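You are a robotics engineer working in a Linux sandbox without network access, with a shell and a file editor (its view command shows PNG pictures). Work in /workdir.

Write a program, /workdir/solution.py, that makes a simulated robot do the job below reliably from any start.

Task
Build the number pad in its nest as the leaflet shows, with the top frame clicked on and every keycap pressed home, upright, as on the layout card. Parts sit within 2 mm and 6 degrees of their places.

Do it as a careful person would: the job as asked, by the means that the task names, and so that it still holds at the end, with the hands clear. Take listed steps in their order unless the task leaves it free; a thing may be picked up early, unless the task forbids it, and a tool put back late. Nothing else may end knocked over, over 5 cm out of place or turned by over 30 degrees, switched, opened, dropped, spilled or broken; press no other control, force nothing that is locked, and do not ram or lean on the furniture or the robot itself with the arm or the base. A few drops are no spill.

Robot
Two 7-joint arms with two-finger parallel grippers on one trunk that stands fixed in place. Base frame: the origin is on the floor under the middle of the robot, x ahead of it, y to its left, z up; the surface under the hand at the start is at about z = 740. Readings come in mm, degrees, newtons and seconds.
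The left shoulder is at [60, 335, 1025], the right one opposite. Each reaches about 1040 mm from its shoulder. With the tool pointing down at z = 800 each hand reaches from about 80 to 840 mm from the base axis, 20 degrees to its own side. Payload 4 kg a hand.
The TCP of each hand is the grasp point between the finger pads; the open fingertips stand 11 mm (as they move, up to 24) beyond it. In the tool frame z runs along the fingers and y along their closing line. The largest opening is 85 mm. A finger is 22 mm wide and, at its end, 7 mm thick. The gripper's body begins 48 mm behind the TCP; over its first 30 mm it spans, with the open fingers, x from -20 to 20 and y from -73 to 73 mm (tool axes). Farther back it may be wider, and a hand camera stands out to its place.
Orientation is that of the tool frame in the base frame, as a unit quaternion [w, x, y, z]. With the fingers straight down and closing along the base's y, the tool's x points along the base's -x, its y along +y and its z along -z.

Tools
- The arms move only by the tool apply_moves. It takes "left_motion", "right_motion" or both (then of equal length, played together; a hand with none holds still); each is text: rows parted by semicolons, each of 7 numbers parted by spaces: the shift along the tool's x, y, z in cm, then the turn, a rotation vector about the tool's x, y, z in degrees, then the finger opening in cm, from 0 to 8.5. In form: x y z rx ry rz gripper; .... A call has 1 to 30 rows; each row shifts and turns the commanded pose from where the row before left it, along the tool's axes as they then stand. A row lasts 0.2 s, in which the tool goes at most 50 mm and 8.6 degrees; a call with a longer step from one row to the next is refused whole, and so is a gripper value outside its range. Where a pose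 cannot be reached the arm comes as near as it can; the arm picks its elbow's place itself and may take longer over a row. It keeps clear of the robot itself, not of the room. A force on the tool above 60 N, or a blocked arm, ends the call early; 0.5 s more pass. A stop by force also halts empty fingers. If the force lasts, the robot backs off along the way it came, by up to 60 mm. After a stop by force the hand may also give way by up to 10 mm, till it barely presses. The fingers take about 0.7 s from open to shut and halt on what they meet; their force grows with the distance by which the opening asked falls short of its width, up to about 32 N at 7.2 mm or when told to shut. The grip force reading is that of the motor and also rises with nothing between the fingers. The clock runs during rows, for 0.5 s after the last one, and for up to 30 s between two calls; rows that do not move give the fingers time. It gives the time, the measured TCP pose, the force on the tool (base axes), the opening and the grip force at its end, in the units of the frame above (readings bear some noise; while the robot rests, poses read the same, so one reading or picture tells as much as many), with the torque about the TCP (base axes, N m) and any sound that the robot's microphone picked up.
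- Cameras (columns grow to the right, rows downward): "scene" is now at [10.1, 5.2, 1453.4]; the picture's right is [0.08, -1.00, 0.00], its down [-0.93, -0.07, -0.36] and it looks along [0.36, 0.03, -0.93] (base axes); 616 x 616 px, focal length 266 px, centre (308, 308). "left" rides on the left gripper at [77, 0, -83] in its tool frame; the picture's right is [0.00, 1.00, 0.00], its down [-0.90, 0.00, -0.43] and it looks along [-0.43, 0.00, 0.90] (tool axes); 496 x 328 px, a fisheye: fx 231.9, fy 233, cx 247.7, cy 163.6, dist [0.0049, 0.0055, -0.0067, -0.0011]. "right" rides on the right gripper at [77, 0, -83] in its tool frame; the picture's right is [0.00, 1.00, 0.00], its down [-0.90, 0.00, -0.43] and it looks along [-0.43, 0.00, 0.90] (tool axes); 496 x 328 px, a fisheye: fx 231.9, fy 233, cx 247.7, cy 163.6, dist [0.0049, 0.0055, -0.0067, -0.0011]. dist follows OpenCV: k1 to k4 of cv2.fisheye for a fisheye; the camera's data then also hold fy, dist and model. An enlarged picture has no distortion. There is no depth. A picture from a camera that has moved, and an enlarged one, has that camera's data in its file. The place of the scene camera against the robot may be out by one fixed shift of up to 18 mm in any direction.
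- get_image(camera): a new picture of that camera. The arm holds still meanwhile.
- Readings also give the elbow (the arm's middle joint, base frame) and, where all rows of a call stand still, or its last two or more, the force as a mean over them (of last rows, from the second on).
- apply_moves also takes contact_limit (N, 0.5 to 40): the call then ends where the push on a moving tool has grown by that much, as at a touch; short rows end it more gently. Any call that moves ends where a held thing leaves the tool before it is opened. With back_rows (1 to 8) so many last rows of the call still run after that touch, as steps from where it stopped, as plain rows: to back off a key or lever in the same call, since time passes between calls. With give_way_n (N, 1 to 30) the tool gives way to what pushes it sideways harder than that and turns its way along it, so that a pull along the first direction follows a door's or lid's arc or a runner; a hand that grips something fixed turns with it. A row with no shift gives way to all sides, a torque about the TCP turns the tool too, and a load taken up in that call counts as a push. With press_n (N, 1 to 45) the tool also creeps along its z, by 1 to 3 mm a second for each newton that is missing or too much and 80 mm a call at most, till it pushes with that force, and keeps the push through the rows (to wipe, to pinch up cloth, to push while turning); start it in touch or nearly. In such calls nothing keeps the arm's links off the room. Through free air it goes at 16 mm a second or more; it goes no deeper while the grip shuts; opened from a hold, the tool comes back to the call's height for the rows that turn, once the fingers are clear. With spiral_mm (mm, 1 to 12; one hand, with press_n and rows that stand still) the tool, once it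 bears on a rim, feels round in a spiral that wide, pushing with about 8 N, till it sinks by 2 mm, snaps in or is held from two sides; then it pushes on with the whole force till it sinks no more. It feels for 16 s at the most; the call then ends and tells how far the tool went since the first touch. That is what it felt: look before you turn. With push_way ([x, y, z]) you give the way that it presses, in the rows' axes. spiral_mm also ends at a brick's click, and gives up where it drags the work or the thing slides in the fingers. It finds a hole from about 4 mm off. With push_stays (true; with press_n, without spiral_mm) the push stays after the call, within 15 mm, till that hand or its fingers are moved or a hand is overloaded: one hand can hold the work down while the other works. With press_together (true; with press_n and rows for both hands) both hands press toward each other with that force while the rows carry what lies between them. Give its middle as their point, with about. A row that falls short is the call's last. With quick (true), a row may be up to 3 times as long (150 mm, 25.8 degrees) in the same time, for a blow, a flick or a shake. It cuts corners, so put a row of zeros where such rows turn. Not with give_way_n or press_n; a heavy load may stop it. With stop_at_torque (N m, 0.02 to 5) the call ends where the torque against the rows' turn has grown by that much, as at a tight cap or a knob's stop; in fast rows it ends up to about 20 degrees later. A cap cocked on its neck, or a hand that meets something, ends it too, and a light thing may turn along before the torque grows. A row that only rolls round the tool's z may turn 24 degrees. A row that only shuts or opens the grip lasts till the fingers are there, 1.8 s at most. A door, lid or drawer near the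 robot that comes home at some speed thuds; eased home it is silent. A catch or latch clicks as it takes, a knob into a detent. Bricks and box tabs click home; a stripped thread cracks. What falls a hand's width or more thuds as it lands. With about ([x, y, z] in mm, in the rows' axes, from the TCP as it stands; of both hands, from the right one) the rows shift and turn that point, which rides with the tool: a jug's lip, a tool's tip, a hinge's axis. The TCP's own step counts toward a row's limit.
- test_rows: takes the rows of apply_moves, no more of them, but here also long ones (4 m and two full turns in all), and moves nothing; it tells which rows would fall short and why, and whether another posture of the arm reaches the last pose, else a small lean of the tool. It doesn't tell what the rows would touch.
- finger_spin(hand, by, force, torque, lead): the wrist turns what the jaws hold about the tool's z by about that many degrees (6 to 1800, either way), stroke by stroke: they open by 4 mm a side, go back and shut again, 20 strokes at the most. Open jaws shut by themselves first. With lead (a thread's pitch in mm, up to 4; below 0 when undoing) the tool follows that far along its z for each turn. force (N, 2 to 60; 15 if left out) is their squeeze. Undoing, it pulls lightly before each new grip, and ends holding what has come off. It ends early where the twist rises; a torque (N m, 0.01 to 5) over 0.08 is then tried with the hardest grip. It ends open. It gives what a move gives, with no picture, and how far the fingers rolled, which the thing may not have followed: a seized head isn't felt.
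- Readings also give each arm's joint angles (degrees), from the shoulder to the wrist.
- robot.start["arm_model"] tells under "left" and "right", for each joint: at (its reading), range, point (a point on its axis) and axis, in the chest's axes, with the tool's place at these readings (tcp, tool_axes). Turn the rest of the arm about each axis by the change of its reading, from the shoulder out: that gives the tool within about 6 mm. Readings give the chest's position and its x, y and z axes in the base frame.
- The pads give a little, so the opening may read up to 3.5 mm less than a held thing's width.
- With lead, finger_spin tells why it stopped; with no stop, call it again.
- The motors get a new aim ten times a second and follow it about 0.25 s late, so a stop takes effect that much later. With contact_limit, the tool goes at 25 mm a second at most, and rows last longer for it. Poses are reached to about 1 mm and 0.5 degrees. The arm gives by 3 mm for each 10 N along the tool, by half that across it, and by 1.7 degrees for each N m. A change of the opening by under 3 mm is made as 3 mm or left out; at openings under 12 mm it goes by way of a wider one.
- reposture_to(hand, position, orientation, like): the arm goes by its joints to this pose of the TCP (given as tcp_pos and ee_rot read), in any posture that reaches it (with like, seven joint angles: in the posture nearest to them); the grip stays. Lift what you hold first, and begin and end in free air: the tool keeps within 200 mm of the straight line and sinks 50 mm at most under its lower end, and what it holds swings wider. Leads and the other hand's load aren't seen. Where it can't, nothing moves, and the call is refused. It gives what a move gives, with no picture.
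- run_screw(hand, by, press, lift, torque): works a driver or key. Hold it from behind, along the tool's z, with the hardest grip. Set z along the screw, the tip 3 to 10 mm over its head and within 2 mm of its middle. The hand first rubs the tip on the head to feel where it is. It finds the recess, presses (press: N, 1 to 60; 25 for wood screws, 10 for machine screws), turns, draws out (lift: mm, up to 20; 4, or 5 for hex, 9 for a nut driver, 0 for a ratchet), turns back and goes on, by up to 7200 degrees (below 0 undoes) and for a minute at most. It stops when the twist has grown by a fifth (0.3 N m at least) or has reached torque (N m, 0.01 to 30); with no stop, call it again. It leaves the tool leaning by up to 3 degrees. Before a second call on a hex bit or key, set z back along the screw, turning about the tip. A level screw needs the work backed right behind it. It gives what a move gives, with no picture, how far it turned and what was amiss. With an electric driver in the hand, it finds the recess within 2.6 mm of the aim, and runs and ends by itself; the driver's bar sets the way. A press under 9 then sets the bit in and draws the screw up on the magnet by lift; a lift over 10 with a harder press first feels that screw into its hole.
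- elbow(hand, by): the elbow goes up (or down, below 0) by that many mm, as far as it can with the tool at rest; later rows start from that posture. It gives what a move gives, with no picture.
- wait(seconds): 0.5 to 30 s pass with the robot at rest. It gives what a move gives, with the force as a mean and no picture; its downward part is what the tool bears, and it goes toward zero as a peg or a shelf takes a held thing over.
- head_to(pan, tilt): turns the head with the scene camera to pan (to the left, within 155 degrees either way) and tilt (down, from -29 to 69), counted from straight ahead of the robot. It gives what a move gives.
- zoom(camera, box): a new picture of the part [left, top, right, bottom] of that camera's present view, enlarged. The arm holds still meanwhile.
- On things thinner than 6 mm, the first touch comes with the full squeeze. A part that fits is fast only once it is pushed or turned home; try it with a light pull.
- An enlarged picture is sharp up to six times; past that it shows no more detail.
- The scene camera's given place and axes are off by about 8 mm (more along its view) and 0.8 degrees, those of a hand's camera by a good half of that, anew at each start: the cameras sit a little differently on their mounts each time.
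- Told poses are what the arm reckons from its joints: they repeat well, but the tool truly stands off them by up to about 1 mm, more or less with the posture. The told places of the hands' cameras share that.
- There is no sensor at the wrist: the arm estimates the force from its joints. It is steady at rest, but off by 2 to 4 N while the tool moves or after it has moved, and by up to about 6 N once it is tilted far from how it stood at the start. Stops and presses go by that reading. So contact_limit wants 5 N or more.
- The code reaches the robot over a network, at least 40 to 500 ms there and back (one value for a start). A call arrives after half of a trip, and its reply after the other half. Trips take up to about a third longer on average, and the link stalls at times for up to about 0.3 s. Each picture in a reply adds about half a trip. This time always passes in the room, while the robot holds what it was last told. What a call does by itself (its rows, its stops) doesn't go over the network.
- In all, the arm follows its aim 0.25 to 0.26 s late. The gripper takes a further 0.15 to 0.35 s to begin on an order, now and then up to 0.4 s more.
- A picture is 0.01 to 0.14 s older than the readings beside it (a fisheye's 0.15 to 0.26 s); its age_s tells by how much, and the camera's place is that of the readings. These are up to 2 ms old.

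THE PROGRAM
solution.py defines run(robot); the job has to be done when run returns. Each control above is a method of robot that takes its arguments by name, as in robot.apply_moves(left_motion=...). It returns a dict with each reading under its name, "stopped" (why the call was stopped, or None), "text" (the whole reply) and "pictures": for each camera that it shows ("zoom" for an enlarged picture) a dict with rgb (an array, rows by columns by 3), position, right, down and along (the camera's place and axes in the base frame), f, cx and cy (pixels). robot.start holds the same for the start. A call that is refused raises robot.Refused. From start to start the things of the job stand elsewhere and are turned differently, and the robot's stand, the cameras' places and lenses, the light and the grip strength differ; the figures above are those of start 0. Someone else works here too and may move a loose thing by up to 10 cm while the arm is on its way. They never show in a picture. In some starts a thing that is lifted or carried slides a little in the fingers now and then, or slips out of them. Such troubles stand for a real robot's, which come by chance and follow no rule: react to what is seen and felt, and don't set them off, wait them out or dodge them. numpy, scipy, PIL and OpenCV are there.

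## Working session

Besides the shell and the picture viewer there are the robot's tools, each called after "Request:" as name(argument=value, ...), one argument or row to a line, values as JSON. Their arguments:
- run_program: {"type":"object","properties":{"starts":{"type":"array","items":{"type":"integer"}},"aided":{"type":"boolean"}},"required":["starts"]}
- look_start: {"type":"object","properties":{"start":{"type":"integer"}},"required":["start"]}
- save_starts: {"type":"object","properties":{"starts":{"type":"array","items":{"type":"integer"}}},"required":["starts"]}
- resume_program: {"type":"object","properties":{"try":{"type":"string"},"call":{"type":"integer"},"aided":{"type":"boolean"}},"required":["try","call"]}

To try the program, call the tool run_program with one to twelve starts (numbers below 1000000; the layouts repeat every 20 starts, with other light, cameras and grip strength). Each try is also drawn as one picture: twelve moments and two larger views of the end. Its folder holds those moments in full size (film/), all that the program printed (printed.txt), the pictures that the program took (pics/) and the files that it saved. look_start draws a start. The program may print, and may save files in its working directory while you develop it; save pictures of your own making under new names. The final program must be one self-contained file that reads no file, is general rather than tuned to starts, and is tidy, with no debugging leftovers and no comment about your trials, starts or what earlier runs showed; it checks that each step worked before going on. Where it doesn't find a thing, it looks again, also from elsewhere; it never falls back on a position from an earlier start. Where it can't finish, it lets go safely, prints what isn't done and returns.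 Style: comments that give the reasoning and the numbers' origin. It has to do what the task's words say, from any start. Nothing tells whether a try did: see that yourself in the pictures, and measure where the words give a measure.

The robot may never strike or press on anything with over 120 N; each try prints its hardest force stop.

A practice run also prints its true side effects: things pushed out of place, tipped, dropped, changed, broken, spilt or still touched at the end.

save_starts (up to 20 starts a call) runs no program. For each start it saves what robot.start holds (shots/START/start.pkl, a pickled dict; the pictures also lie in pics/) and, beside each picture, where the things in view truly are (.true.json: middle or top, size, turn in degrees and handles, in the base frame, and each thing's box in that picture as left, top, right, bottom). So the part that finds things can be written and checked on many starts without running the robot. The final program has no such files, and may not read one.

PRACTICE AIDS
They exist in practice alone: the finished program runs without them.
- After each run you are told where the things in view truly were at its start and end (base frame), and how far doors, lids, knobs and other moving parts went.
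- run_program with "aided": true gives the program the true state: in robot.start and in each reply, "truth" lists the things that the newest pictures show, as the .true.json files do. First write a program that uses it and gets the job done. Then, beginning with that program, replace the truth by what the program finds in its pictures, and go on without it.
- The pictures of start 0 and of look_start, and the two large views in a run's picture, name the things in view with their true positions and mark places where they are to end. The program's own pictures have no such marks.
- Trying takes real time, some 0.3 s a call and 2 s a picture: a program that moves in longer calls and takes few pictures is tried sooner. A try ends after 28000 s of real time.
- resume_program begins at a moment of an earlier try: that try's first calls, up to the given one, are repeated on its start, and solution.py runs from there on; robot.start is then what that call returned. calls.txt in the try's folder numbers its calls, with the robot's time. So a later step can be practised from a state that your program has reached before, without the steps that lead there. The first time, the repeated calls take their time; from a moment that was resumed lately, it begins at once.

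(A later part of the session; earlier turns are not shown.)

```bash
cd /workdir && cat src/60_mat.py; sed -n 1,330p src/70_job.py
```

```text
# ----------------------------------------------------------------------- mat

class Mat:
    """A plan of the work mat from one scene picture: how far it reaches, where it is bare,
    and what has changed since the `first` plan."""

    HALF, STEP = 600, 4.0

    def __init__(self, picture, nest, first=None):
        self.centre, self.first = nest[:3, 3], first or self
        grid = picture.grid(pose(self.centre), self.HALF, self.STEP)
        self.rgb = sample(cv2.GaussianBlur(picture.rgb, (0, 0), 1.2), grid)
        self.changes = (np.abs(np.log((self.rgb + 25) / (self.first.rgb + 25))).max(2) > 0.15).astype(np.uint8)
        ticks = np.arange(-self.HALF, self.HALF + 1, self.STEP)
        self.points = self.centre[:2] + np.stack(np.meshgrid(ticks, ticks, indexing='ij'), -1)
        # Round the nest the mat's colour is the commonest. Its sheen shifts red more than blue
        # against green; shadows keep its hue, but so does the far darker floor.
        near = np.abs(ticks) < 180
        colour = np.log(self.rgb + 5) @ [[1, 0, 0], [-1, 1, -1], [0, 0, 1]]
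        bare = (np.abs(colour - np.median(colour[near][:, near], (0, 1))) < [0.3, 0.7, 0.17]).all(2).astype(np.uint8)
        _, patches, stats, _ = cv2.connectedComponentsWithStats(cv2.morphologyEx(bare, cv2.MORPH_OPEN, np.ones((3, 3))))
        bare = (patches == 1 + stats[1:, cv2.CC_STAT_AREA].argmax()).astype(np.uint8)
        # Closing by 44 mm wipes out the keycaps, which are tracked one by one.
        bare = cv2.morphologyEx(bare, cv2.MORPH_CLOSE, cv2.getStructuringElement(cv2.MORPH_ELLIPSE, (11, 11)))
        outline = max(cv2.findContours(bare, cv2.RETR_EXTERNAL, cv2.CHAIN_APPROX_SIMPLE)[0], key=cv2.contourArea)
        self.area = cv2.fillPoly(np.zeros_like(bare), [outline], 1)
        self.room = self.STEP * cv2.distanceTransform(np.pad(bare, 1), cv2.DIST_L2, 5)[1:-1, 1:-1]
        # What cuts into the mat behind the nest is the leaflet and the layout card.
        cards = cv2.dilate(1 - self.area, np.ones((3, 3))) * np.outer(ticks > 80, np.abs(ticks) < 400)
        self.cards = self.STEP * cv2.distanceTransform(cards, cv2.DIST_L2, 5)

    def cell(self, point):
        cell = np.round((point[:2] - self.centre[:2] + self.HALF) / self.STEP).astype(int)
        return tuple(np.clip(cell, 0, len(self.area) - 1))

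    def holds(self, point):
        """Whether the point lies on the mat or on something that lies on it. The cards stand outside."""
        return bool(self.area[self.cell(point)])

    def room_at(self, point):
        """Distance to the mat's edge or to the nearest thing larger than a keycap."""
        return self.room[self.cell(point)]

    def depth_in_cards(self, point):
        """How far the point lies behind a card's face, which leans back by 28 degrees."""
        return self.cards[self.cell(point - [0.5 * (point[2] - self.centre[2]), 0, 0])]

    def changed_at(self, point):
        """Whether anything has changed within 20 mm, by which a raised thing shifts in the plan."""
        i, j = self.cell(point)
        return self.changes[max(i - 5, 0):i + 6, max(j - 5, 0):j + 6].sum() > 5

    def newcomers(self):
        """Offsets from the nest of cap-sized changes beyond the mat, nearest first."""
        _, _, stats, middles = cv2.connectedComponentsWithStats(self.changes * (1 - self.area))
        offsets = [self.STEP * middle[::-1] - self.HALF for (_, _, width, height, area), middle in zip(stats, middles)
                   if area > 8 and max(width, height) < 14]
        return sorted(offsets, key=np.linalg.norm)

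    def room_among(self, caps):
        """The room in each cell, with these caps counted too."""
        return np.min([self.room] + [np.linalg.norm(self.points - cap.middle[:2], axis=2) - 10 for cap in caps], 0)

    def free_spot(self, caps, near):
        """A bare place with room for a leaning hand."""
        merit = np.minimum(self.room_among(caps), 55) - 0.04 * np.linalg.norm(self.points - near, axis=2)
        return self.points[np.unravel_index(merit.argmax(), merit.shape)]

    def edge_at(self, y):
        """The x of the mat's near edge, which is the table's."""
        column = self.cell(np.array([0, y]))[1]
        return np.median(self.points[self.area[:, column - 10:column + 11].argmax(0), 0, 0]) - self.STEP / 2

    def ways_out(self, start, caps):
        """Poses at the near edge to push a layer to from `start`, the best first."""
        room, (x, y, z), ends = self.room_among(caps), start[:3, 3], []
        # It follows two fingers on any way within 20 degrees of its length. It should end square
        # to the edge, with its middle 11 mm inside so that it doesn't tip over.
        for bearing in np.clip(yaw_of(start) + np.arange(-20, 21, 4), -60, 60):
            goal = y - (x - self.edge_at(y)) * np.tan(np.radians(bearing))
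            ends.append(flat(self.edge_at(goal) + 11, goal, z, bearing - np.clip(bearing, -20, 20)))

        def cost(end):
            way = np.linspace(start[:2, 3], end[:2, 3] + (20, 0), 30)
            crowding = np.mean([max(0, 45 - room[self.cell(point)]) ** 2 for point in way])
            return crowding + 20 * abs(yaw_of(end)) + 0.1 * abs(end[1, 3] - y)

        return sorted(ends, key=cost)


# ----------------------------------------------------------------------- job

# A cap squirts out of a grip under 2.5 mm deep. At this depth its stem is 2.5 mm into the hole
# when the fingertips reach the seated caps.
CAP_GRIP_DEPTH = 4.0
DOUBTFUL, CLEAR = 0.5, 0.68      # scores above which a cap's pose is likely, and sure
# Widths between the pads: an upright cap near its top, any cap across its skirt, its stem,
# and the most for a cap that lies anyhow.
NEAR_TOP, SKIRT, STEM, ANYHOW = 16.2, 17.9, 7.9, 24.0

# Where the gripper's body begins, and the camera's housing, in the tool's frame.
HAND_CORNERS = np.vstack([rectangle(40, 132, -48), rectangle(40, 40, -70, 77)])

# A way to take a keycap: the fingertips' frame, the width between them, and by how many degrees
# to turn it up before it is set down at the free spot. With None for that, it goes to its hole.
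Grasp = namedtuple('Grasp', 'tips width turn_up')
# A planned grasp: the arm, the tool's pose at the grip, the width, and the cap's pose when let go.
Transfer = namedtuple('Transfer', 'arm grasp width release')


class Job:

    def __init__(self, robot):
        self.robot = robot
        self.arms = [Arm(robot, 'left'), Arm(robot, 'right')]
        self.scene = Camera(robot, 'scene', robot.start['pictures']['scene'])
        self.nest = self.mat = self.spot = None
        self.loose = []          # loose keycaps as last seen
        self.snags = []          # transfers that have failed since the last good grip
        self.phantoms = []       # places where a closer look has shown an unclear cap to be none
        self.brought = None      # the key that was last carried toward its hole
        self.done = []           # names of the layers and keys that are in place

    def use(self, arm):
        """Only one arm is over the work at a time."""
        for other in self.arms:
            if other is not arm:
                other.park()
        return arm

    def clear_hands(self):
        self.use(None)

    def overview(self, point, radius):
        self.clear_hands()
        return self.scene.look(point, radius)

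    def scene_views(self, offsets, radius):
        """Places at these offsets from the nest, each with its picture by the scene camera."""
        for x, y in offsets:
            place = self.nest[:3, 3] + [x, y, 0]
            yield place, self.overview(place, radius)

    def hand_views(self, offsets, radius, yaws=(0,)):
        """The same by a hand camera, from high enough to take the place in and to clear the cards."""
        for (x, y), yaw in product(offsets, yaws):
            place = self.nest[:3, 3] + [x, y, 0]
            arm = self.arms[int(place[1] < 0)]
            hover = flat(*place, arm.sign * yaw) @ pose((-radius / 3, 0, 40 + radius)) @ DOWN
            if self.use(arm).effort([hover]) < np.inf:
                arm.travel(hover, grip=85, still=2)
                yield place, arm.look(place, radius)

    def attempt(self, what, step, tries):
        """Repeat `step` till it reports success, letting go and backing off after each mishap."""
        for _ in range(tries):
            try:
                if step():
                    return
            except Mishap as mishap:
                print('%s: %s' % (what, mishap))
                self.let_go()
        raise Mishap('gave up on ' + what)

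    def let_go(self):
        for arm in self.arms:
            if arm.holding:
                # Whatever may still be between the fingers is set down first.
                arm.lower(raised(arm.tool, arm.table + tip_reach(arm.opening) + 2 - arm.tool[2, 3]))
                arm.set_grip(arm.opening + 10)
            arm.rise()

    # The nest

    def find_nest(self):
        """Place the nest by the scene camera, good to some 30 mm; turn the head if it doesn't show."""
        for pan in (None, 0, 35, -35):
            if pan is not None:
                self.robot.head_to(pan=pan, tilt=58)
                self.scene = Camera(self.robot, 'scene', self.robot.get_image(camera='scene')['pictures']['scene'])
            middle = flat(480, 0, TABLE_Z)
            picture = self.overview(middle[:3, 3], 380)
            score, self.nest = search(picture, NEST, [middle @ flat(0, 0, 0, a) for a in range(-90, 90, 4)], 300, 3)[0]
            if score > 0.55:
                return True
        return False

    def calibrate(self, arm):
        """Measure the hand camera's misplacement and the nest's pose together.

        The misplacement turns with the hand while the nest doesn't, so three views tell them
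        apart, all but their heights. A touch on the case's floor settles those.
        """
        views, nest = [], self.nest
        for yaw in (0, 90, 180):
            self.use(arm).travel(flat(*nest[:2, 3], TABLE_Z + 120, arm.sign * yaw) @ pose((15, 0, 0)) @ DOWN,
                                 grip=85, still=2)
            picture = arm.look(nest[:3, 3], 130)
            guesses = [search(picture, NEST, [nest @ flat(0, 0, dz, a) for a in (-4, -2, 0, 2, 4)], 45, 1.5)[0]
                       for dz in (-12, -6, 0, 6, 12)]
            seen, agreement = fit(picture, NEST, max(guesses, key=lambda guess: guess[0])[1],
                                  [10, 10, 10, 2, 2, 3], (5, 2, 1, 0.6))
            if agreement < 0.7:
                raise Mishap('the nest is not clear in the hand camera')
            # The gold contacts mark the keypad's top.
            seen = max((seen @ flat(0, 0, 0, a) for a in (0, 180)), key=lambda T: search(picture, CONTACTS, [T], 2, 0.4)[0][0])
            views.append((arm.tool, arm.tool @ np.linalg.inv(arm.tool @ arm.camera.error) @ seen))
            arm.camera.error, nest = self.solve_views(views, TABLE_Z)
        floor = tool_at(flat(*nest[:2, 3], TABLE_Z + FLOOR, arm.sign * 90), 0)
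        arm.go(raised(floor, 25), grip=0)
        if not arm.move(raised(floor, -25), row_mm=3, contact_limit=6):
            raise Mishap('the floor of the case was not felt')
        arm.camera.error, arm.nest = self.solve_views(views, arm.tool[2, 3] - tip_reach(0) - FLOOR)
        self.nest = arm.nest
        arm.rise()
        return True

    @staticmethod
    def solve_views(views, table):
        """The camera's error and the nest's pose that make (tool, nest as seen) pairs agree."""
        corners, first = rectangle(140, 120, PLATE), views[0][1]

        def nest(x):
            return flat(*first[:2, 3] + x[6:8], table, yaw_of(first) + x[8])

        def misses(x):
            seen = [apply(tool @ nudge(x[:6]) @ np.linalg.inv(tool) @ T, corners) for tool, T in views]
            # Told poses are good to about 0.7 mm, the camera's place to 5 mm and 0.5 degrees.
            return np.r_[np.ravel(seen - apply(nest(x), corners)) / 0.7, x[:6] / [5, 5, 5, 0.5, 0.5, 0.5]]

        x = least_squares(misses, np.zeros(9)).x
        return nudge(x[:6]), nest(x)

    def calibrate_scene(self):
        """Set the scene camera right by the nest that the hands have measured."""
        picture = self.overview(self.nest[:3, 3], 130)
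        seen = search(picture, NEST, [self.nest @ flat(0, 0, 0, a) for a in (-2, 0, 2)], 45, 2)[0][1]
        seen, agreement = fit(picture, NEST, seen, [30, 30, 20, 0.6, 0.6, 2], (8, 4, 2, 1.5, 1))
        if agreement < 0.7:
            raise Mishap('the nest is not clear in the scene camera')
        self.scene.error = self.nest @ np.linalg.inv(seen) @ self.scene.error
        return True

    # The three layers

    @staticmethod
    def fit_layer(picture, layer, *how):
        """As `fit`. The two sheets have one outline, so the colour of the face has to agree too."""
        T, agreement = fit(picture, layer.shape, *how)
        face = picture.grid(T, 25, 2)
        face = picture.shows(layer.colour, face)[sample(picture.clear, face) > 0] if layer.colour else [1]
        return T, agreement * (np.sum(face) > 0.3 * len(face))

    def find_layer(self, layer):
        """Look on the left, where the parts rest stands, then in the nest, then farther round.
        A layer that has fallen may lean steeply on the case."""
        tiles = [(-30, 260), (0, 0), (-200, 260), (-200, 0), (0, -260)]
        for views, rolls in ((self.scene_views(tiles, 210), [0]), (self.scene_views(tiles[:2], 210), [-25, 25]),
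                             (self.hand_views(tiles, 170), [-25, 0, 25])):
            best, most = None, 0.55
            for (place, picture), roll in ((view, roll) for view in views for roll in rolls):
                guesses = [flat(*place[:2], place[2] + PEDESTAL, yaw) @ nudge([0, 0, 0, roll, 0, 0])
                           for yaw in range(0, 360, 4)]
                found = search(picture, layer.shape, guesses, 180, 1.5)
                # The other sheet may match better, so the best few different places are tried.
                for k, (_, T) in enumerate(found[:12]):
                    if all(apart(T, other) > 20 for _, other in found[:k]):
                        T, agreement = self.fit_layer(picture, layer, T, [5, 5, 6, 8, 3, 4], (5, 2.5, 1.5))
                        if agreement > 0.8:
                            return T
                        if agreement > most:
                            best, most = T, agreement
            if best is not None:
                return best
        raise Mishap('not found')

    def view_layer(self, arm, layer, T):
        """The layer's pose near T, by the hand camera."""
        picture = arm.look(T[:3, 3], 75)
        best, most = None, 0.55
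        # Mostly it lies flat, as high as the pedestals and the case's floor. Else its far end is
        # caught on the pins, or it has fallen and lies lower or leans sideways on something.
        tilts = ((0, 0), (0, -6), (12, 0), (-12, 0), (26, 0), (-26, 0))
        for (roll, pitch), level in product(tilts, (PEDESTAL, 24, 8, 0)):
            guesses = [flat(*T[:2, 3], arm.table + level, yaw_of(T) + a) @ nudge([0, 0, 0, roll, pitch, 0])
                       for a in [*range(-12, 13, 3), *range(168, 193, 3)]]
            guess = search(picture, layer.shape, guesses, 22, 1)[0][1]
            seen, agreement = self.fit_layer(picture, layer, guess, [3, 3, 3, 5, 5, 3], (4, 2, 1, 0.6))
            if agreement > 0.85:
                return seen
            if agreement > most:
                best, most = seen, agreement
        if best is None:
            raise Mishap('not where it was')
        return best

    def layer_grasp(self, arm, layer, T, half_turn):
        """Fingers at the middle of the long sides, where the case's walls leave gaps for them."""
        tips = flat(*T[:2, 3], T[2, 3] + layer.tips[0], yaw_of(T))
        if apart(T, arm.nest) < 10:
            _, y, z = apply(np.linalg.inv(arm.nest), tips[:3, 3])
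            tips = arm.nest @ pose((0, y, max(z, layer.seat + 0.5)))
        elif tilt_of(T) > 4:
            tips = T @ pose((0, 0, layer.tips[0]))
        elif T[0, 3] - self.mat.edge_at(T[1, 3]) < 18:
            # It stands over the table's edge, which the fingers pass by 7 mm.
            tips = tips @ pose(((self.mat.edge_at(T[1, 3]) - 18 - T[0, 3]) * np.sign(T[0, 0]), 0, 0))
        return tool_at(tips @ flat(0, 0, 0, half_turn), layer.width)

    def lay(self, layer):
        """One attempt to bring a layer from wherever it lies into the case."""
        T = self.find_layer(layer)
        efforts = {}
        for arm, half_turn in product(self.arms, (0, 180)):
            grasp = self.layer_grasp(arm, layer, T, half_turn)
            target = self.layer_grasp(arm, layer, raised(arm.nest, layer.seat), half_turn)
            efforts[arm, half_turn] = arm.effort([arm.above(grasp), grasp, arm.above(grasp), arm.above(target)])
        arm, half_turn = min(efforts, key=efforts.get)
        if efforts[arm, half_turn] == np.inf:
            raise Mishap('out of reach')
        for _ in range(4):
            hover = tool_at(flat(*T[:3, 3], yaw_of(T) + half_turn), layer.width)
            self.use(arm).travel(arm.above(hover), grip=layer.width + 12, still=2)
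            T = self.view_layer(arm, layer, T)
            # In the case no corner stands more than 2.5 mm off; one on a wall or pin is 6 mm up.
            off = apply(np.linalg.inv(raised(arm.nest, layer.seat)) @ T, layer.body) - layer.body
            if np.abs(off).max() < 3:
                return layer is not TOP_FRAME or self.press(arm, pose((0, 0, FRAME_TOP)), (32, 42))
            if not self.pick_layer(arm, layer, self.layer_grasp(arm, layer, T, half_turn)):
                self.push_layer(layer, T)
                break
            self.place_layer(arm, layer, np.linalg.inv(arm.tool) @ T)
            T = raised(arm.nest, layer.seat)
        return False

    @staticmethod
    def pick_layer(arm, layer, grasp):
        """Returns False if the fingers can't get low enough beside it."""
        highest = grasp[2, 3] + layer.tips[1] - layer.tips[0]
        arm.travel(grasp @ pose((0, 0, -14)))
        arm.lower(grasp, row_mm=4)
        # At times the rubber sheet squashes instead of bearing the grip. A new grip mostly
        # mends that; else 3 mm more give the 2 N that are enough to carry it.
        for more in (0, 0, 0, 3):
            if arm.tool[2, 3] < highest:
                arm.set_grip(layer.width - layer.squeeze - more, holding=True, still=3)
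            # The tips swing down as they close. If they meet something then, they lift the hand.
            if arm.tool[2, 3] >= highest or arm.opening > layer.width + 2:
                break
            if more or arm.opening > layer.width - 1:
                return True
            arm.set_grip(layer.width + 12)
        arm.set_grip(layer.width + 12)
        arm.move(arm.aim @ pose((0, 0, -14)))
        arm.rise()
        return False

    def place_layer(self, arm, layer, held):
        # It is carried low, just over the pins and the other parts, so that a slip does little.
        hover = raised(arm.nest, PINS + 10) @ np.linalg.inv(held)
        arm.go(raised(arm.aim, max(0, hover[2, 3] - arm.aim[2, 3])), row_mm=15)
        for _ in range(3):
            arm.go(hover, still=2)
            if not arm.squeezes:
                print('the %s: it is not in the fingers' % layer.name)
                break
            picture = arm.look(arm.nest[:3, 3] + [0, 0, PINS], 85)
            expected = arm.tool @ held
            guesses = [expected @ nudge([0, 0, 0, 0, pitch, 0]) for pitch in (0, -5, 5)]
            T, agreement = self.fit_layer(picture, layer, search(picture, layer.shape, guesses, 10, 0.8)[0][1],
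                                          [4, 3, 3, 2, 6, 3], (3, 1.5, 0.8, 0.6), expected, arm.tool[:3, :3])
            # A squashed sheet is narrower than its model, so its pose at the grip has to do.
            if agreement > 0.65 and arm.opening > layer.width - 1:
                held = np.linalg.inv(arm.tool) @ T
            picture.hide(apply(arm.tool @ held, layer.body * [1.04, 1.06, 1]))
            nest = self.refit_nest(arm, picture, NEST)
            arm.go(raised(nest, PINS + 2) @ np.linalg.inv(held), still=1)
            # Down till the fingertips are all but on the floor, or the frame on the walls.
            # Fingers that hold it off its middle miss the gaps and end on the walls.
            goal = raised(nest, layer.seat + 1) @ np.linalg.inv(held)
            lowest = FLOOR if abs(held[0, 3]) < 4 else RIM
            goal = raised(goal, max(0, nest[2, 3] + lowest + 0.5 + tip_reach(layer.width) - goal[2, 3]))
            if arm.lower(goal, row_mm=2) < 2.5:
                break
        arm.set_grip(layer.width + 9)
        arm.rise()

    def push_layer(self, layer, T):
        """Push a fallen layer lengthwise toward the table's near edge, where the fingers can get under it."""
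        if not self.loose:
            self.survey()
        start, half = flat(*T[:2, 3], self.nest[2, 3], wrap(yaw_of(T), 180)), layer.body[:, 0].max()
        leans = apply(T, layer.body[:4])[:, 2].max() > start[2, 3] + 4
        if leans:
            # What it leans on is under its higher side, so the fingers keep to the lower one.
            opening, aside = 6, 7 * np.sign(T[:3, 2] @ start[:3, 1])
            ends = [start @ pose((-np.clip(T[0, 3] - self.mat.edge_at(T[1, 3]) - 30, 0, 60), 0, 0))]
        else:
            opening, aside, ends = 30, 0, self.mat.ways_out(start, self.loose)
        for end, arm, half_turn in product(ends, self.arms, (0, 180)):
            # The fingers' sides push, 11 mm from their middle; they come down 6 mm behind its far end.
            first, last = (tool_at(at @ flat(half + 11 + gap, aside, 0, half_turn), opening)
                           for at, gap in ((start, 6), (end, 0)))
            if arm.effort([arm.above(first), first, last, self.layer_grasp(arm, layer, end, half_turn)]) < np.inf:
                break
        else:
            raise Mishap('out of reach')
        way = np.linspace(first[:3, 3], apply(end, (-25, 0, 0)), 30)
        for cap in self.loose:
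            if min(cap.distance(point) for point in way) < 42:
                self.move_aside(cap)
                return
        depth = max(apply(T, (half * np.sign(T[0, 0]), 0, 0))[2] - start[2, 3] - 4, -2)
        self.use(arm).travel(arm.above(first), grip=opening)
        arm.go(raised(first, 36))
        height = depth + arm.lower(raised(first, depth), row_mm=4)
        if height > 1.5 and leans:
            # Bearing down here might drag the loose parts rest along.
```

```bash
cd /workdir && sed -n 330,790p src/70_job.py
```

```text
            # Bearing down here might drag the loose parts rest along.
            arm.move(raised(last, height + 1), row_mm=5, contact_limit=10)
        else:
            if height > 1.5:
                # With no room behind it, it is drawn by its face; it follows part of the way.
                face = pose(-35 * start[:3, 0]) @ first
                arm.move(raised(face, height + 1), row_mm=5, contact_limit=10)
                arm.lower(face)
            # The tips have to bear on the mat to catch an edge of 1 mm.
            arm.move(last, row_mm=5, press_n=4, contact_limit=20)
        arm.move(pose((4, 0, 4)) @ arm.aim)
        arm.rise()

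    @staticmethod
    def refit_nest(arm, picture, shape):
        """The nest as reckoned in this posture, which may differ from others by a millimetre."""
        nest, agreement = fit(picture, shape, arm.nest, [1.0, 1.0, 0.3, 0.15, 0.15, 0.4], (1.8, 0.9, 0.5))
        return nest if agreement > 0.4 else arm.nest

    def press(self, arm, place, forces):
        """Press with shut fingers on that place of the nest; returns whether a snap was heard."""
        top = arm.nest @ place
        yaw = yaw_of(top) + 90 * round((yaw_of(arm.tool @ DOWN) - yaw_of(top)) / 90)
        start = tool_at(flat(*top[:3, 3], yaw), 0)
        if arm.grip > 0:
            arm.set_grip(0)
        for force in forces:
            arm.go(raised(start, 4))
            before = len(arm.heard)
            arm.move(still=10, press_n=force)
            snapped = 'snap' in arm.heard[before:]
            arm.move(raised(start, 20))
            if snapped:
                break
        arm.rise()
        return snapped

    # Finding the keycaps

    def seated(self):
        return tuple(name for name in KEYS if name in self.done)

    def on_pad(self, point):
        return (np.abs(apply(np.linalg.inv(self.nest), point))[:2] < [53, 34]).all()

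    def cap_at(self, picture, table, tint, pixel):
        """What the blob at this pixel is as a cap, judged by what it would lie on."""
        if self.on_pad(picture.onto(pixel, table + FRAME_TOP + 10)):
            cap = identify_cap(picture, tint, pixel, table + FRAME_TOP, 6)
        elif self.mat.room_at(picture.onto(pixel, table + 10)) > 8:
            cap = identify_cap(picture, tint, pixel, table, 0)
            return cap if cap.score > DOUBTFUL else cap._replace(name=None, tilt=None)
        else:
            cap = identify_cap(picture, tint, pixel, table + 6, 6)
            # The lowest level but the table, in a hole of the carrier, is 4 mm up.
            if cap.level < table + 2:
                cap = identify_cap(picture, tint, pixel, table, 0)
        return cap if cap.score > CLEAR else cap._replace(name=None, tilt=None)

    def caps_in(self, picture, nest, place, radius, tints=tuple(INK_TINTS)):
        """The loose caps round that place, best first."""
        for corners in BOLT_TABS + [apply(self.seat(np.eye(4), name), CAP_BODY * [1.15, 1.15, 1]) for name in self.seated()]:
            picture.hide(apply(nest, corners))
        caps, table = [], nest[2, 3]
        for tint in tints:
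            for pixel, strength in blobs(picture, np.r_[place[:2], table], radius, tint):
                # The cards beyond the mat show drawings of caps, and the nest has glints; those never change.
                point = picture.onto(pixel, table + 10)
                on_mat, changed = self.mat.holds(point), self.mat.changed_at(point)
                if on_mat or changed:
                    cap = self.cap_at(picture, table, tint, pixel)
                    if cap.tilt is not None or on_mat and strength > 0.45 and (changed or self.mat.room_at(point) > 14):
                        caps.append(cap)
        return distinct(cap for cap in caps if cap.score > CLEAR or all(cap.distance(p) > 20 for p in self.phantoms))

    def note(self, caps):
        """Take newly seen caps into the list of loose ones, in place of older accounts."""
        self.loose = caps + [old for old in self.loose if not any(old.rivals(cap) for cap in caps)]

    def forget(self, cap):
        self.loose = [other for other in self.loose if other.distance(cap.middle) > 14]

    def candidate(self, name):
        """The cap to move next for that key: one in the way on the pad, its own, or else a
        tipped one of its colour, which shows no name."""
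        def failures(cap):
            return sum(cap.distance(snag.grasp[:3, 3]) < 20 for snag in self.snags)

        caps = [cap for cap in self.loose if cap.name or failures(cap) < 6]
        choice = ([cap for cap in caps if self.on_pad(cap.middle)] or [cap for cap in caps if cap.name == name]
                  or [cap for cap in caps if not cap.name and cap.tint == CAP_TINTS[name]])
        return max(choice, key=lambda cap: cap.score - 0.1 * failures(cap), default=None)

    def survey(self):
        """Look for the caps that aren't in yet: on the mat tile by tile, beyond it where something
        has changed, and then with the hands, which see behind things."""
        wanted = [name for name in KEYS if name not in self.done]
        self.mat = Mat(self.overview(self.nest[:3, 3], Mat.HALF), self.nest, self.mat and self.mat.first)
        tiles = [(x, y) for y in (110, -130, -370) for x in (-110, 110)]
        stages = [(self.scene_views(tiles, 130), 170), (self.scene_views([(-110, 350), (110, 350)], 130), 170),
                  (self.scene_views(self.mat.newcomers()[:5], 130), 40),
                  (self.hand_views([(0, 0)], 90, (0, 90, 180)), 90), (self.hand_views(tiles, 150), 150)]
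        self.loose = []
        for views, radius in stages:
            for place, picture in views:
                self.loose = distinct(self.loose + self.caps_in(picture, self.nest, place, radius))
                if set(wanted) <= {cap.name for cap in self.loose}:
                    return True
            # Enough of each colour, and the next one among them?
            if Counter(cap.tint for cap in self.loose) >= Counter(CAP_TINTS[name] for name in wanted) and self.candidate(wanted[0]):
                break
        return True

    def view_cap(self, arm, cap):
        """The cap at that place as the hand camera shows it."""
        self.forget(cap)
        seen = self.caps_in(arm.look(cap.middle, 52), arm.nest, cap.middle, 48, (cap.tint,))
        seen = [other for other in seen if other.distance(cap.middle) < 28]
        if not seen:
            if cap.score < CLEAR:
                self.phantoms.append(cap.middle)
            raise Mishap('not where it was')
        self.note(seen)
        return min(seen, key=lambda other: other.distance(cap.middle))

    # Moving the keycaps

    def grasps(self, cap):
        """Lists of ways to take this cap, the better lists first."""
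        yaw = np.degrees(np.arctan2(-cap.pose[0, 1], cap.pose[1, 1]))
        quarters = (0, 90, 180, 270)

        def grasps(height, yaws, width, turn_up=0, leans=(0,)):
            # A finger is wider than a cap. Set off its middle, it passes what the cap lies against.
            return [Grasp(flat(*cap.middle[:2], cap.level + height, yaw + a) @ nudge([aside, 0, 0, 0, lean, 0]), width, turn_up)
                    for aside, a, lean in product((0, -5, 5) if turn_up == 0 else (0,), yaws, leans)]

        # When all else fails it is taken deep and carried to the free spot, to drop into some rest.
        anyhow = grasps(5, range(0, 360, 45), ANYHOW)
        if cap.tilt is None:
            return [anyhow]
        if cap.tilt == UPRIGHT:
            # The shallow grip for the hole needs a sure level, which only the table gives.
            # Beyond the upright hand's reach the hand leans, and brings the cap nearer first.
            sure = cap.name and cap.level < self.nest[2, 3] + 2 and TOP_FRAME.name in self.done
            return [grasps(CAP_HEIGHT - CAP_GRIP_DEPTH, quarters, NEAR_TOP, None) if sure else [],
                    *(grasps(11.5, quarters, NEAR_TOP + 0.5, 0, {-lean, lean}) for lean in (0, 12, 24)), anyhow]
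        # A tipped cap is taken across the axis it tips about, just above the carrier's height, and
        # set down one resting pose further up. That leans the hand by 48 degrees, camera uppermost.
        # Where that can't be done, the cap is first brought to the free spot as it lies.
        at_spot = self.spot is not None and cap.distance(self.spot) < 15
        if cap.tilt != ON_TOP:
            return [grasps(11.5, [180], SKIRT, LEANING if cap.tilt == LEANING else ON_SIDE - LEANING),
                    [] if at_spot else grasps(11.5, (0, 180), SKIRT, 0, (0, -15, 15)), anyhow]
        # From its top onto its side takes another 30 degrees at the grip, and so the free spot's room.
        return [grasps(7.5, quarters, SKIRT, 78, [-30]) if at_spot else grasps(12, quarters, STEM), [], anyhow]

    def risk(self, cap, arm, grasp, width):
        """What speaks against this grasp, in rows: things close by, and its own earlier failure."""
        outer = self.clear_of(width) / 2 + 4
        pads = apply(grasp, [(x, y, tip_reach(width)) for x in (-8, 8) for y in (-outer, outer)])
        cost = 6 * cap.distance(pads.mean(0)) + sum(2 * max(0, 8 - self.mat.room_at(pad)) for pad in pads)
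        # The case is the one wall that a cap may lie against.
        fingers = apply(np.linalg.inv(self.nest) @ grasp, [(x, y, tip_reach(width)) for x in (-11, 0, 11)
                                                           for y in (-outer - 7, 4 - outer, outer - 4, outer + 7)])
        cost += 200 * max(0, (FRAME[4] + [1, 1, FRAME_TOP - 9] - np.abs(fingers)).min(1).max())
        others = [other.middle for other in self.loose if not other.rivals(cap)]
        others += [apply(self.seat(self.nest, name), CAP_MIDDLE) for name in self.seated()]
        for other in others:
            cost += sum(10 * max(0, 18 - np.linalg.norm((other - pad)[:2])) for pad in pads if pad[2] < other[2] + 8)
        hand = apply(grasp, HAND_CORNERS)
        cost += 40 * max(self.mat.depth_in_cards(corner) for corner in [*pads, *hand])
        cost += sum(max(0, 30 - self.mat.room_at(corner)) for corner in hand if corner[2] < self.nest[2, 3] + 60)
        for snag in self.snags:
            if apart(snag.grasp, grasp) < 20:
                cost += 100 * (snag.arm is arm) + 100 * (abs(snag.grasp[:3, 1] @ grasp[:3, 1]) > 0.9)
        return cost

    @staticmethod
    def clear_of(width):
        """The opening that leaves some 6 mm of play on each side of a cap."""
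        return max(30, width + 12)

    def free_spot(self, arm, cap):
        """A bare place to set this cap down. It stays the same as long as it is free."""
        others = [other for other in self.loose if not other.rivals(cap)]
        if self.spot is None or self.mat.room_at(self.spot) < 35 or any(other.distance(self.spot) < 45 for other in others):
            # Both arms work best some 450 mm straight ahead. The layers' way is kept clear till they are in.
            near = (450, 0) if TOP_FRAME.name in self.done else self.nest[:2, 3] - (0, 200)
            self.spot = self.mat.free_spot(others, near)
        return np.r_[self.spot, arm.table]

    def releases(self, arm, cap, grasp):
        """Poses in which this arm might let the cap go at the free spot."""
        spot = self.free_spot(arm, cap)
        # Turning up happens about the closing line, with the hand leaning back toward its shoulder.
        way = spot - arm.shoulder
        for aside in (0, -45, 45):
            yaw = np.degrees(np.arctan2(way[1], way[0])) + aside + (180 if grasp.turn_up else 0)
            yield resting(spot, turn('z', yaw) @ turn('y', grasp.turn_up) @ turn('z', -yaw_of(grasp.tips)) @ cap.pose[:3, :3])

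    def plan(self, cap):
        """The cheapest way to move this cap on."""
        best, cheapest = None, np.inf
        for rank, grasps in enumerate(self.grasps(cap)):
            for arm, way in product(self.arms, grasps):
                grasp = tool_at(way.tips, way.width)
                cost = 250 * rank + self.risk(cap, arm, grasp, way.width)
                if cost >= cheapest or cost + arm.effort([arm.above(grasp), grasp]) >= cheapest:
                    continue
                for release in [None] if way.turn_up is None else self.releases(arm, cap, way):
                    end = (self.seat(arm.nest, cap.name) if release is None else release) @ np.linalg.inv(cap.pose) @ grasp
                    total = cost + arm.effort([arm.above(grasp), grasp, arm.above(grasp), arm.above(end), end])
                    if total < cheapest:
                        best, cheapest = Transfer(arm, grasp, way.width, release), total
        if best is None:
            for arm in self.arms:
                arm.reset_posture()
            raise Mishap('out of reach')
        return best

    @contextmanager
    def trying(self, transfer):
        """After a mishap the transfer counts against itself, and no cap's place is trusted."""
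        try:
            yield
        except Mishap:
            self.snags.append(transfer)
            self.loose = []
            raise

    def approach(self, cap):
        """Hover over the cap till the plan made from there holds; returns the cap and the plan."""
        transfer = self.plan(cap)
        for look in range(4):
            with self.trying(transfer):
                arm = self.use(transfer.arm)
                arm.travel(arm.above(transfer.grasp), grip=self.clear_of(transfer.width), still=2)
                cap = self.view_cap(arm, cap)
            if cap.score < CLEAR and look == 0:
                # Glare can wipe out a legend; from another side it shows.
                self.snags.append(transfer)
            transfer = self.plan(cap)
            miss = np.abs(step_of(np.linalg.inv(arm.tool) @ arm.above(transfer.grasp)))
            if transfer.arm is arm and miss[:3].max() < 12 and miss[3:].max() < 20:
                break
        return cap, transfer

    def pick_cap(self, cap, transfer):
        """Returns the cap's pose in the tool's frame."""
        arm = self.use(transfer.arm)
        arm.travel(raised(transfer.grasp, 18), grip=self.clear_of(transfer.width))
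        short = arm.lower(transfer.grasp, row_mm=4)
        # A cap that lies anyhow is taken as deep as the things round it allow.
        if short > (11 if transfer.width == ANYHOW else 2):
            raise Mishap('the fingers met something')
        if short > 2:
            arm.move(raised(arm.aim, 0.7))
        self.forget(cap)
        self.grip_cap(arm, transfer.width)
        held = np.linalg.inv(arm.tool) @ cap.pose
        held[1, 3] -= apply(held, CAP_MIDDLE)[1]      # the fingers centre it
        self.check_held(arm)
        arm.rise(row_mm=15)
        self.check_held(arm)
        return held

    @staticmethod
    def grip_cap(arm, width):
        """Some 8 N, from 2 mm short of its width. Out of a hard grip the tapered cap shoots far if it slips."""
        for opening in np.arange(width - 2, 4, -3.1):
            arm.set_grip(opening)
            if arm.squeezes:
                arm.holding = True
                break

    @staticmethod
    def check_held(arm):
        if not arm.squeezes:
            arm.holding = False
            raise Mishap('it is not in the fingers')

    def set_down(self, arm, cap, release, held):
        goal = raised(release, 0.3) @ np.linalg.inv(held)
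        arm.travel(raised(goal, 10))
        self.check_held(arm)
        arm.lower(goal, row_mm=2)
        arm.set_grip(self.clear_of(arm.opening))
        arm.rise(row_mm=15)
        expected = cap._replace(pose=release)
        arm.travel(arm.above(tool_at(flat(*expected.middle, yaw_of(arm.tool @ DOWN)), 16)), still=2)
        self.view_cap(arm, expected)

    def move_aside(self, cap):
        cap, transfer = self.approach(cap)
        with self.trying(transfer):
            self.set_down(transfer.arm, cap, transfer.release, self.pick_cap(cap, transfer))

    def comb_keys(self, tint):
        """A cap that lies on the seated keys doesn't show against them: feel for it, row by row."""
        arm = self.use(self.arms[int(self.nest[1, 3] < 0)])
        for name in self.seated()[::3]:
            row = arm.nest @ pose((HOLES[name][0], 0, KEY_TOP))
            grasp = tool_at(raised(row, 2.5), ANYHOW)
            arm.travel(raised(grasp, 16), grip=80)
            arm.lower(grasp, row_mm=4)
            self.grip_cap(arm, ANYHOW)
            if arm.holding:
                cap = Cap(None, tint, None, resting(row[:3, 3], row[:3, :3]), 0.0)
                release = resting(self.free_spot(arm, cap), row[:3, :3])
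                self.set_down(arm, cap, release, np.linalg.inv(arm.tool) @ cap.pose)
                return True
        return False

    # The keys

    @staticmethod
    def seat(nest, name):
        return nest @ pose((*HOLES[name], KEY_TOP))

    def fit_key(self, name):
        """One step toward getting this key in: put it in, or else turn or move a cap."""
        # A cap that slipped over its hole may well have dropped into it.
        brought, self.brought = self.brought, None
        if brought == name and self.in_holes([name]):
            return self.press_key(name)
        if not self.candidate(name):
            self.survey()
        if not self.candidate(name):
            self.phantoms = []
            if not self.comb_keys(CAP_TINTS[name]):
                raise Mishap('not found')
            return False
        cap, transfer = self.approach(self.candidate(name))
        arm, release = transfer.arm, transfer.release
        if release is None and cap.name != name:
            return False
        with self.trying(transfer):
            held = self.pick_cap(cap, transfer)
            self.snags = []
            if release is None:
                self.brought = name
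                held = self.insert(arm, name, held)
                self.brought = None
                if held is None:
                    if not self.in_holes([name]):
                        raise Mishap('not in its hole')
                    return self.press_key(name)
                # It is held too deep or askew: set it down for a new grip.
                release = resting(self.free_spot(arm, cap), self.nest[:3, :3])
            self.set_down(arm, cap, release, held)
        return False

    def insert(self, arm, name, held):
        """Start the stem in its hole and let go; the cap drops the rest of the way.

        If it doesn't enter, the fingers keep it, and its pose in them is returned.
        """
        shape = cap_shape(CAP_TINTS[name], name)
        entry = FRAME_TOP + CAP_HEIGHT - KEY_TOP      # height over its seat at which the stem enters
        # The camera judges least well toward itself, so the later tries feel that way.
        for aside in (0, 0.9, -0.9):
            arm.travel(raised(self.seat(arm.nest, name), entry + 8) @ np.linalg.inv(held), still=2)
            self.check_held(arm)
            expected = arm.tool @ held
            picture = arm.look(expected[:3, 3] - [0, 0, 8], 52)
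            # Between the pads it can slide, and swing about the closing line.
            guesses = [arm.tool @ nudge([0, 0, 0, 0, pitch, 0]) @ held for pitch in (0, -7, 7, -14, 14)]
            guesses = [pose(expected[:3, 3], guess[:3, :3]) for guess in guesses]
            T, agreement = fit(picture, shape, search(picture, shape, guesses, 6, 0.3)[0][1],
                               [3, 1, 1, 1.5, 6, 2], (1.0, 0.5, 0.4), expected, arm.tool[:3, :3])
            if agreement < 0.4:
                break
            held = np.linalg.inv(arm.tool) @ T
            picture.hide(apply(T, CAP_CORNERS * [1.1, 1.1, 1]))
            nest = self.refit_nest(arm, picture, pad_shape(self.seated()))
            seated = self.seat(nest, name) @ np.linalg.inv(held) @ pose((aside, 0, 0))
            # The height over `seated` at which the fingertips are level with the neighbouring keys.
            level = nest[2, 3] + KEY_TOP - apply(seated, rectangle(20, 20, tip_reach(NEAR_TOP)))[:, 2].min()
            if level > entry - 1.3:
                break
            arm.go(raised(seated, entry + 2), still=1)
            # Down till the stem is well in or the fingertips rest on the keys; a stop above both is the rim.
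            if arm.lower(raised(seated, 2), row_mm=1.2) + 2 < (entry + max(level, 3)) / 2:
                self.check_held(arm)
                arm.move(raised(arm.aim, 0.7))
                arm.set_grip(25)
                arm.move(raised(arm.aim, 14), row_mm=8)
                return None
        return held

    def hand_over_pad(self, place, grip, turned=0):
        """Bring the nearer hand's fingertips to that place of the nest, square to the pad."""
        arm = self.use(min(self.arms, key=lambda arm: apart(arm.tool, self.nest)))
        yaw = wrap(yaw_of(arm.tool @ DOWN) - yaw_of(arm.nest) + turned - arm.sign * 135) + arm.sign * 135
        arm.travel(tool_at(arm.nest @ flat(*place, 90 * round(yaw / 90)), grip), grip=grip, still=2)
        return arm

    def in_holes(self, names, turned=0):
        """Which of these keys show their legend upright at their seat. A cap that stands on the
        frame is 6 mm higher, which shifts its legend by 3 mm in the slanted view."""
        middle = np.mean([HOLES[name] for name in names], 0)
        # Shut fingers, ready to press, leave one key in view; open ones leave all.
        height, grip, radius = (30, 0, 37) if len(names) == 1 else (55, 85, 62)
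        arm = self.hand_over_pad((*middle, KEY_TOP + height), grip, turned)
        picture = arm.look(apply(arm.nest, (*middle, KEY_TOP)), radius)
        return {name for name in names if legend_match(picture, self.seat(arm.nest, name), name, 1.75) > 0.75}

    def press_key(self, name):
        """Press a key home; it snaps at about 10 N."""
        arm = min(self.arms, key=lambda arm: apart(arm.tool, self.nest))
        if not self.press(arm, pose((*HOLES[name], KEY_TOP)), (16, 28)):
            print('key %s: pressed with 28 N, but no snap was heard' % name)
        return True

    def inspect(self):
        """Strike from the list of things done each key that isn't seen in its place."""
        if any('pop' in arm.heard for arm in self.arms):
            # Some key has come loose again, by too little to see.
            for name in self.in_holes(KEYS):
                self.press(self.hand_over_pad((*HOLES[name], KEY_TOP + 20), 0), pose((*HOLES[name], KEY_TOP)), (16,))
        seen = self.in_holes(KEYS)
        if len(seen) < len(KEYS):
            seen |= self.in_holes(KEYS, turned=90)
        self.done = [name for name in self.done if name in seen or name not in KEYS]
        return True

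    # The whole

    def build(self):
        self.attempt('the nest', self.find_nest, 1)
        for arm in reversed(self.arms):
            self.attempt('the %s camera' % arm.side, partial(self.calibrate, arm), 3)
        self.attempt('the scene camera', self.calibrate_scene, 3)
        self.attempt('the keycaps', self.survey, 3)
        for layer in LAYERS:
            self.attempt('the ' + layer.name, partial(self.lay, layer), 15)
            self.done.append(layer.name)
        for _ in range(3):
            for name in KEYS:
                if name not in self.done:
                    # Turning up takes as many as four steps for each tipped cap.
                    self.attempt('key ' + name, partial(self.fit_key, name), 24)
                    self.done.append(name)
            self.attempt('the last look', self.inspect, 3)
            if set(KEYS) <= set(self.done):
                return


def run(robot):
    job = Job(robot)
    for step in (job.build, job.let_go, job.clear_hands):
        try:
            step()
        except (Mishap, robot.Refused) as problem:
            print('Stopped:', problem)
    missing = [name for name in [layer.name for layer in LAYERS] + KEYS if name not in job.done]
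    print('Not done: ' + ', '.join(missing) if missing else 'The number pad is built.')
```

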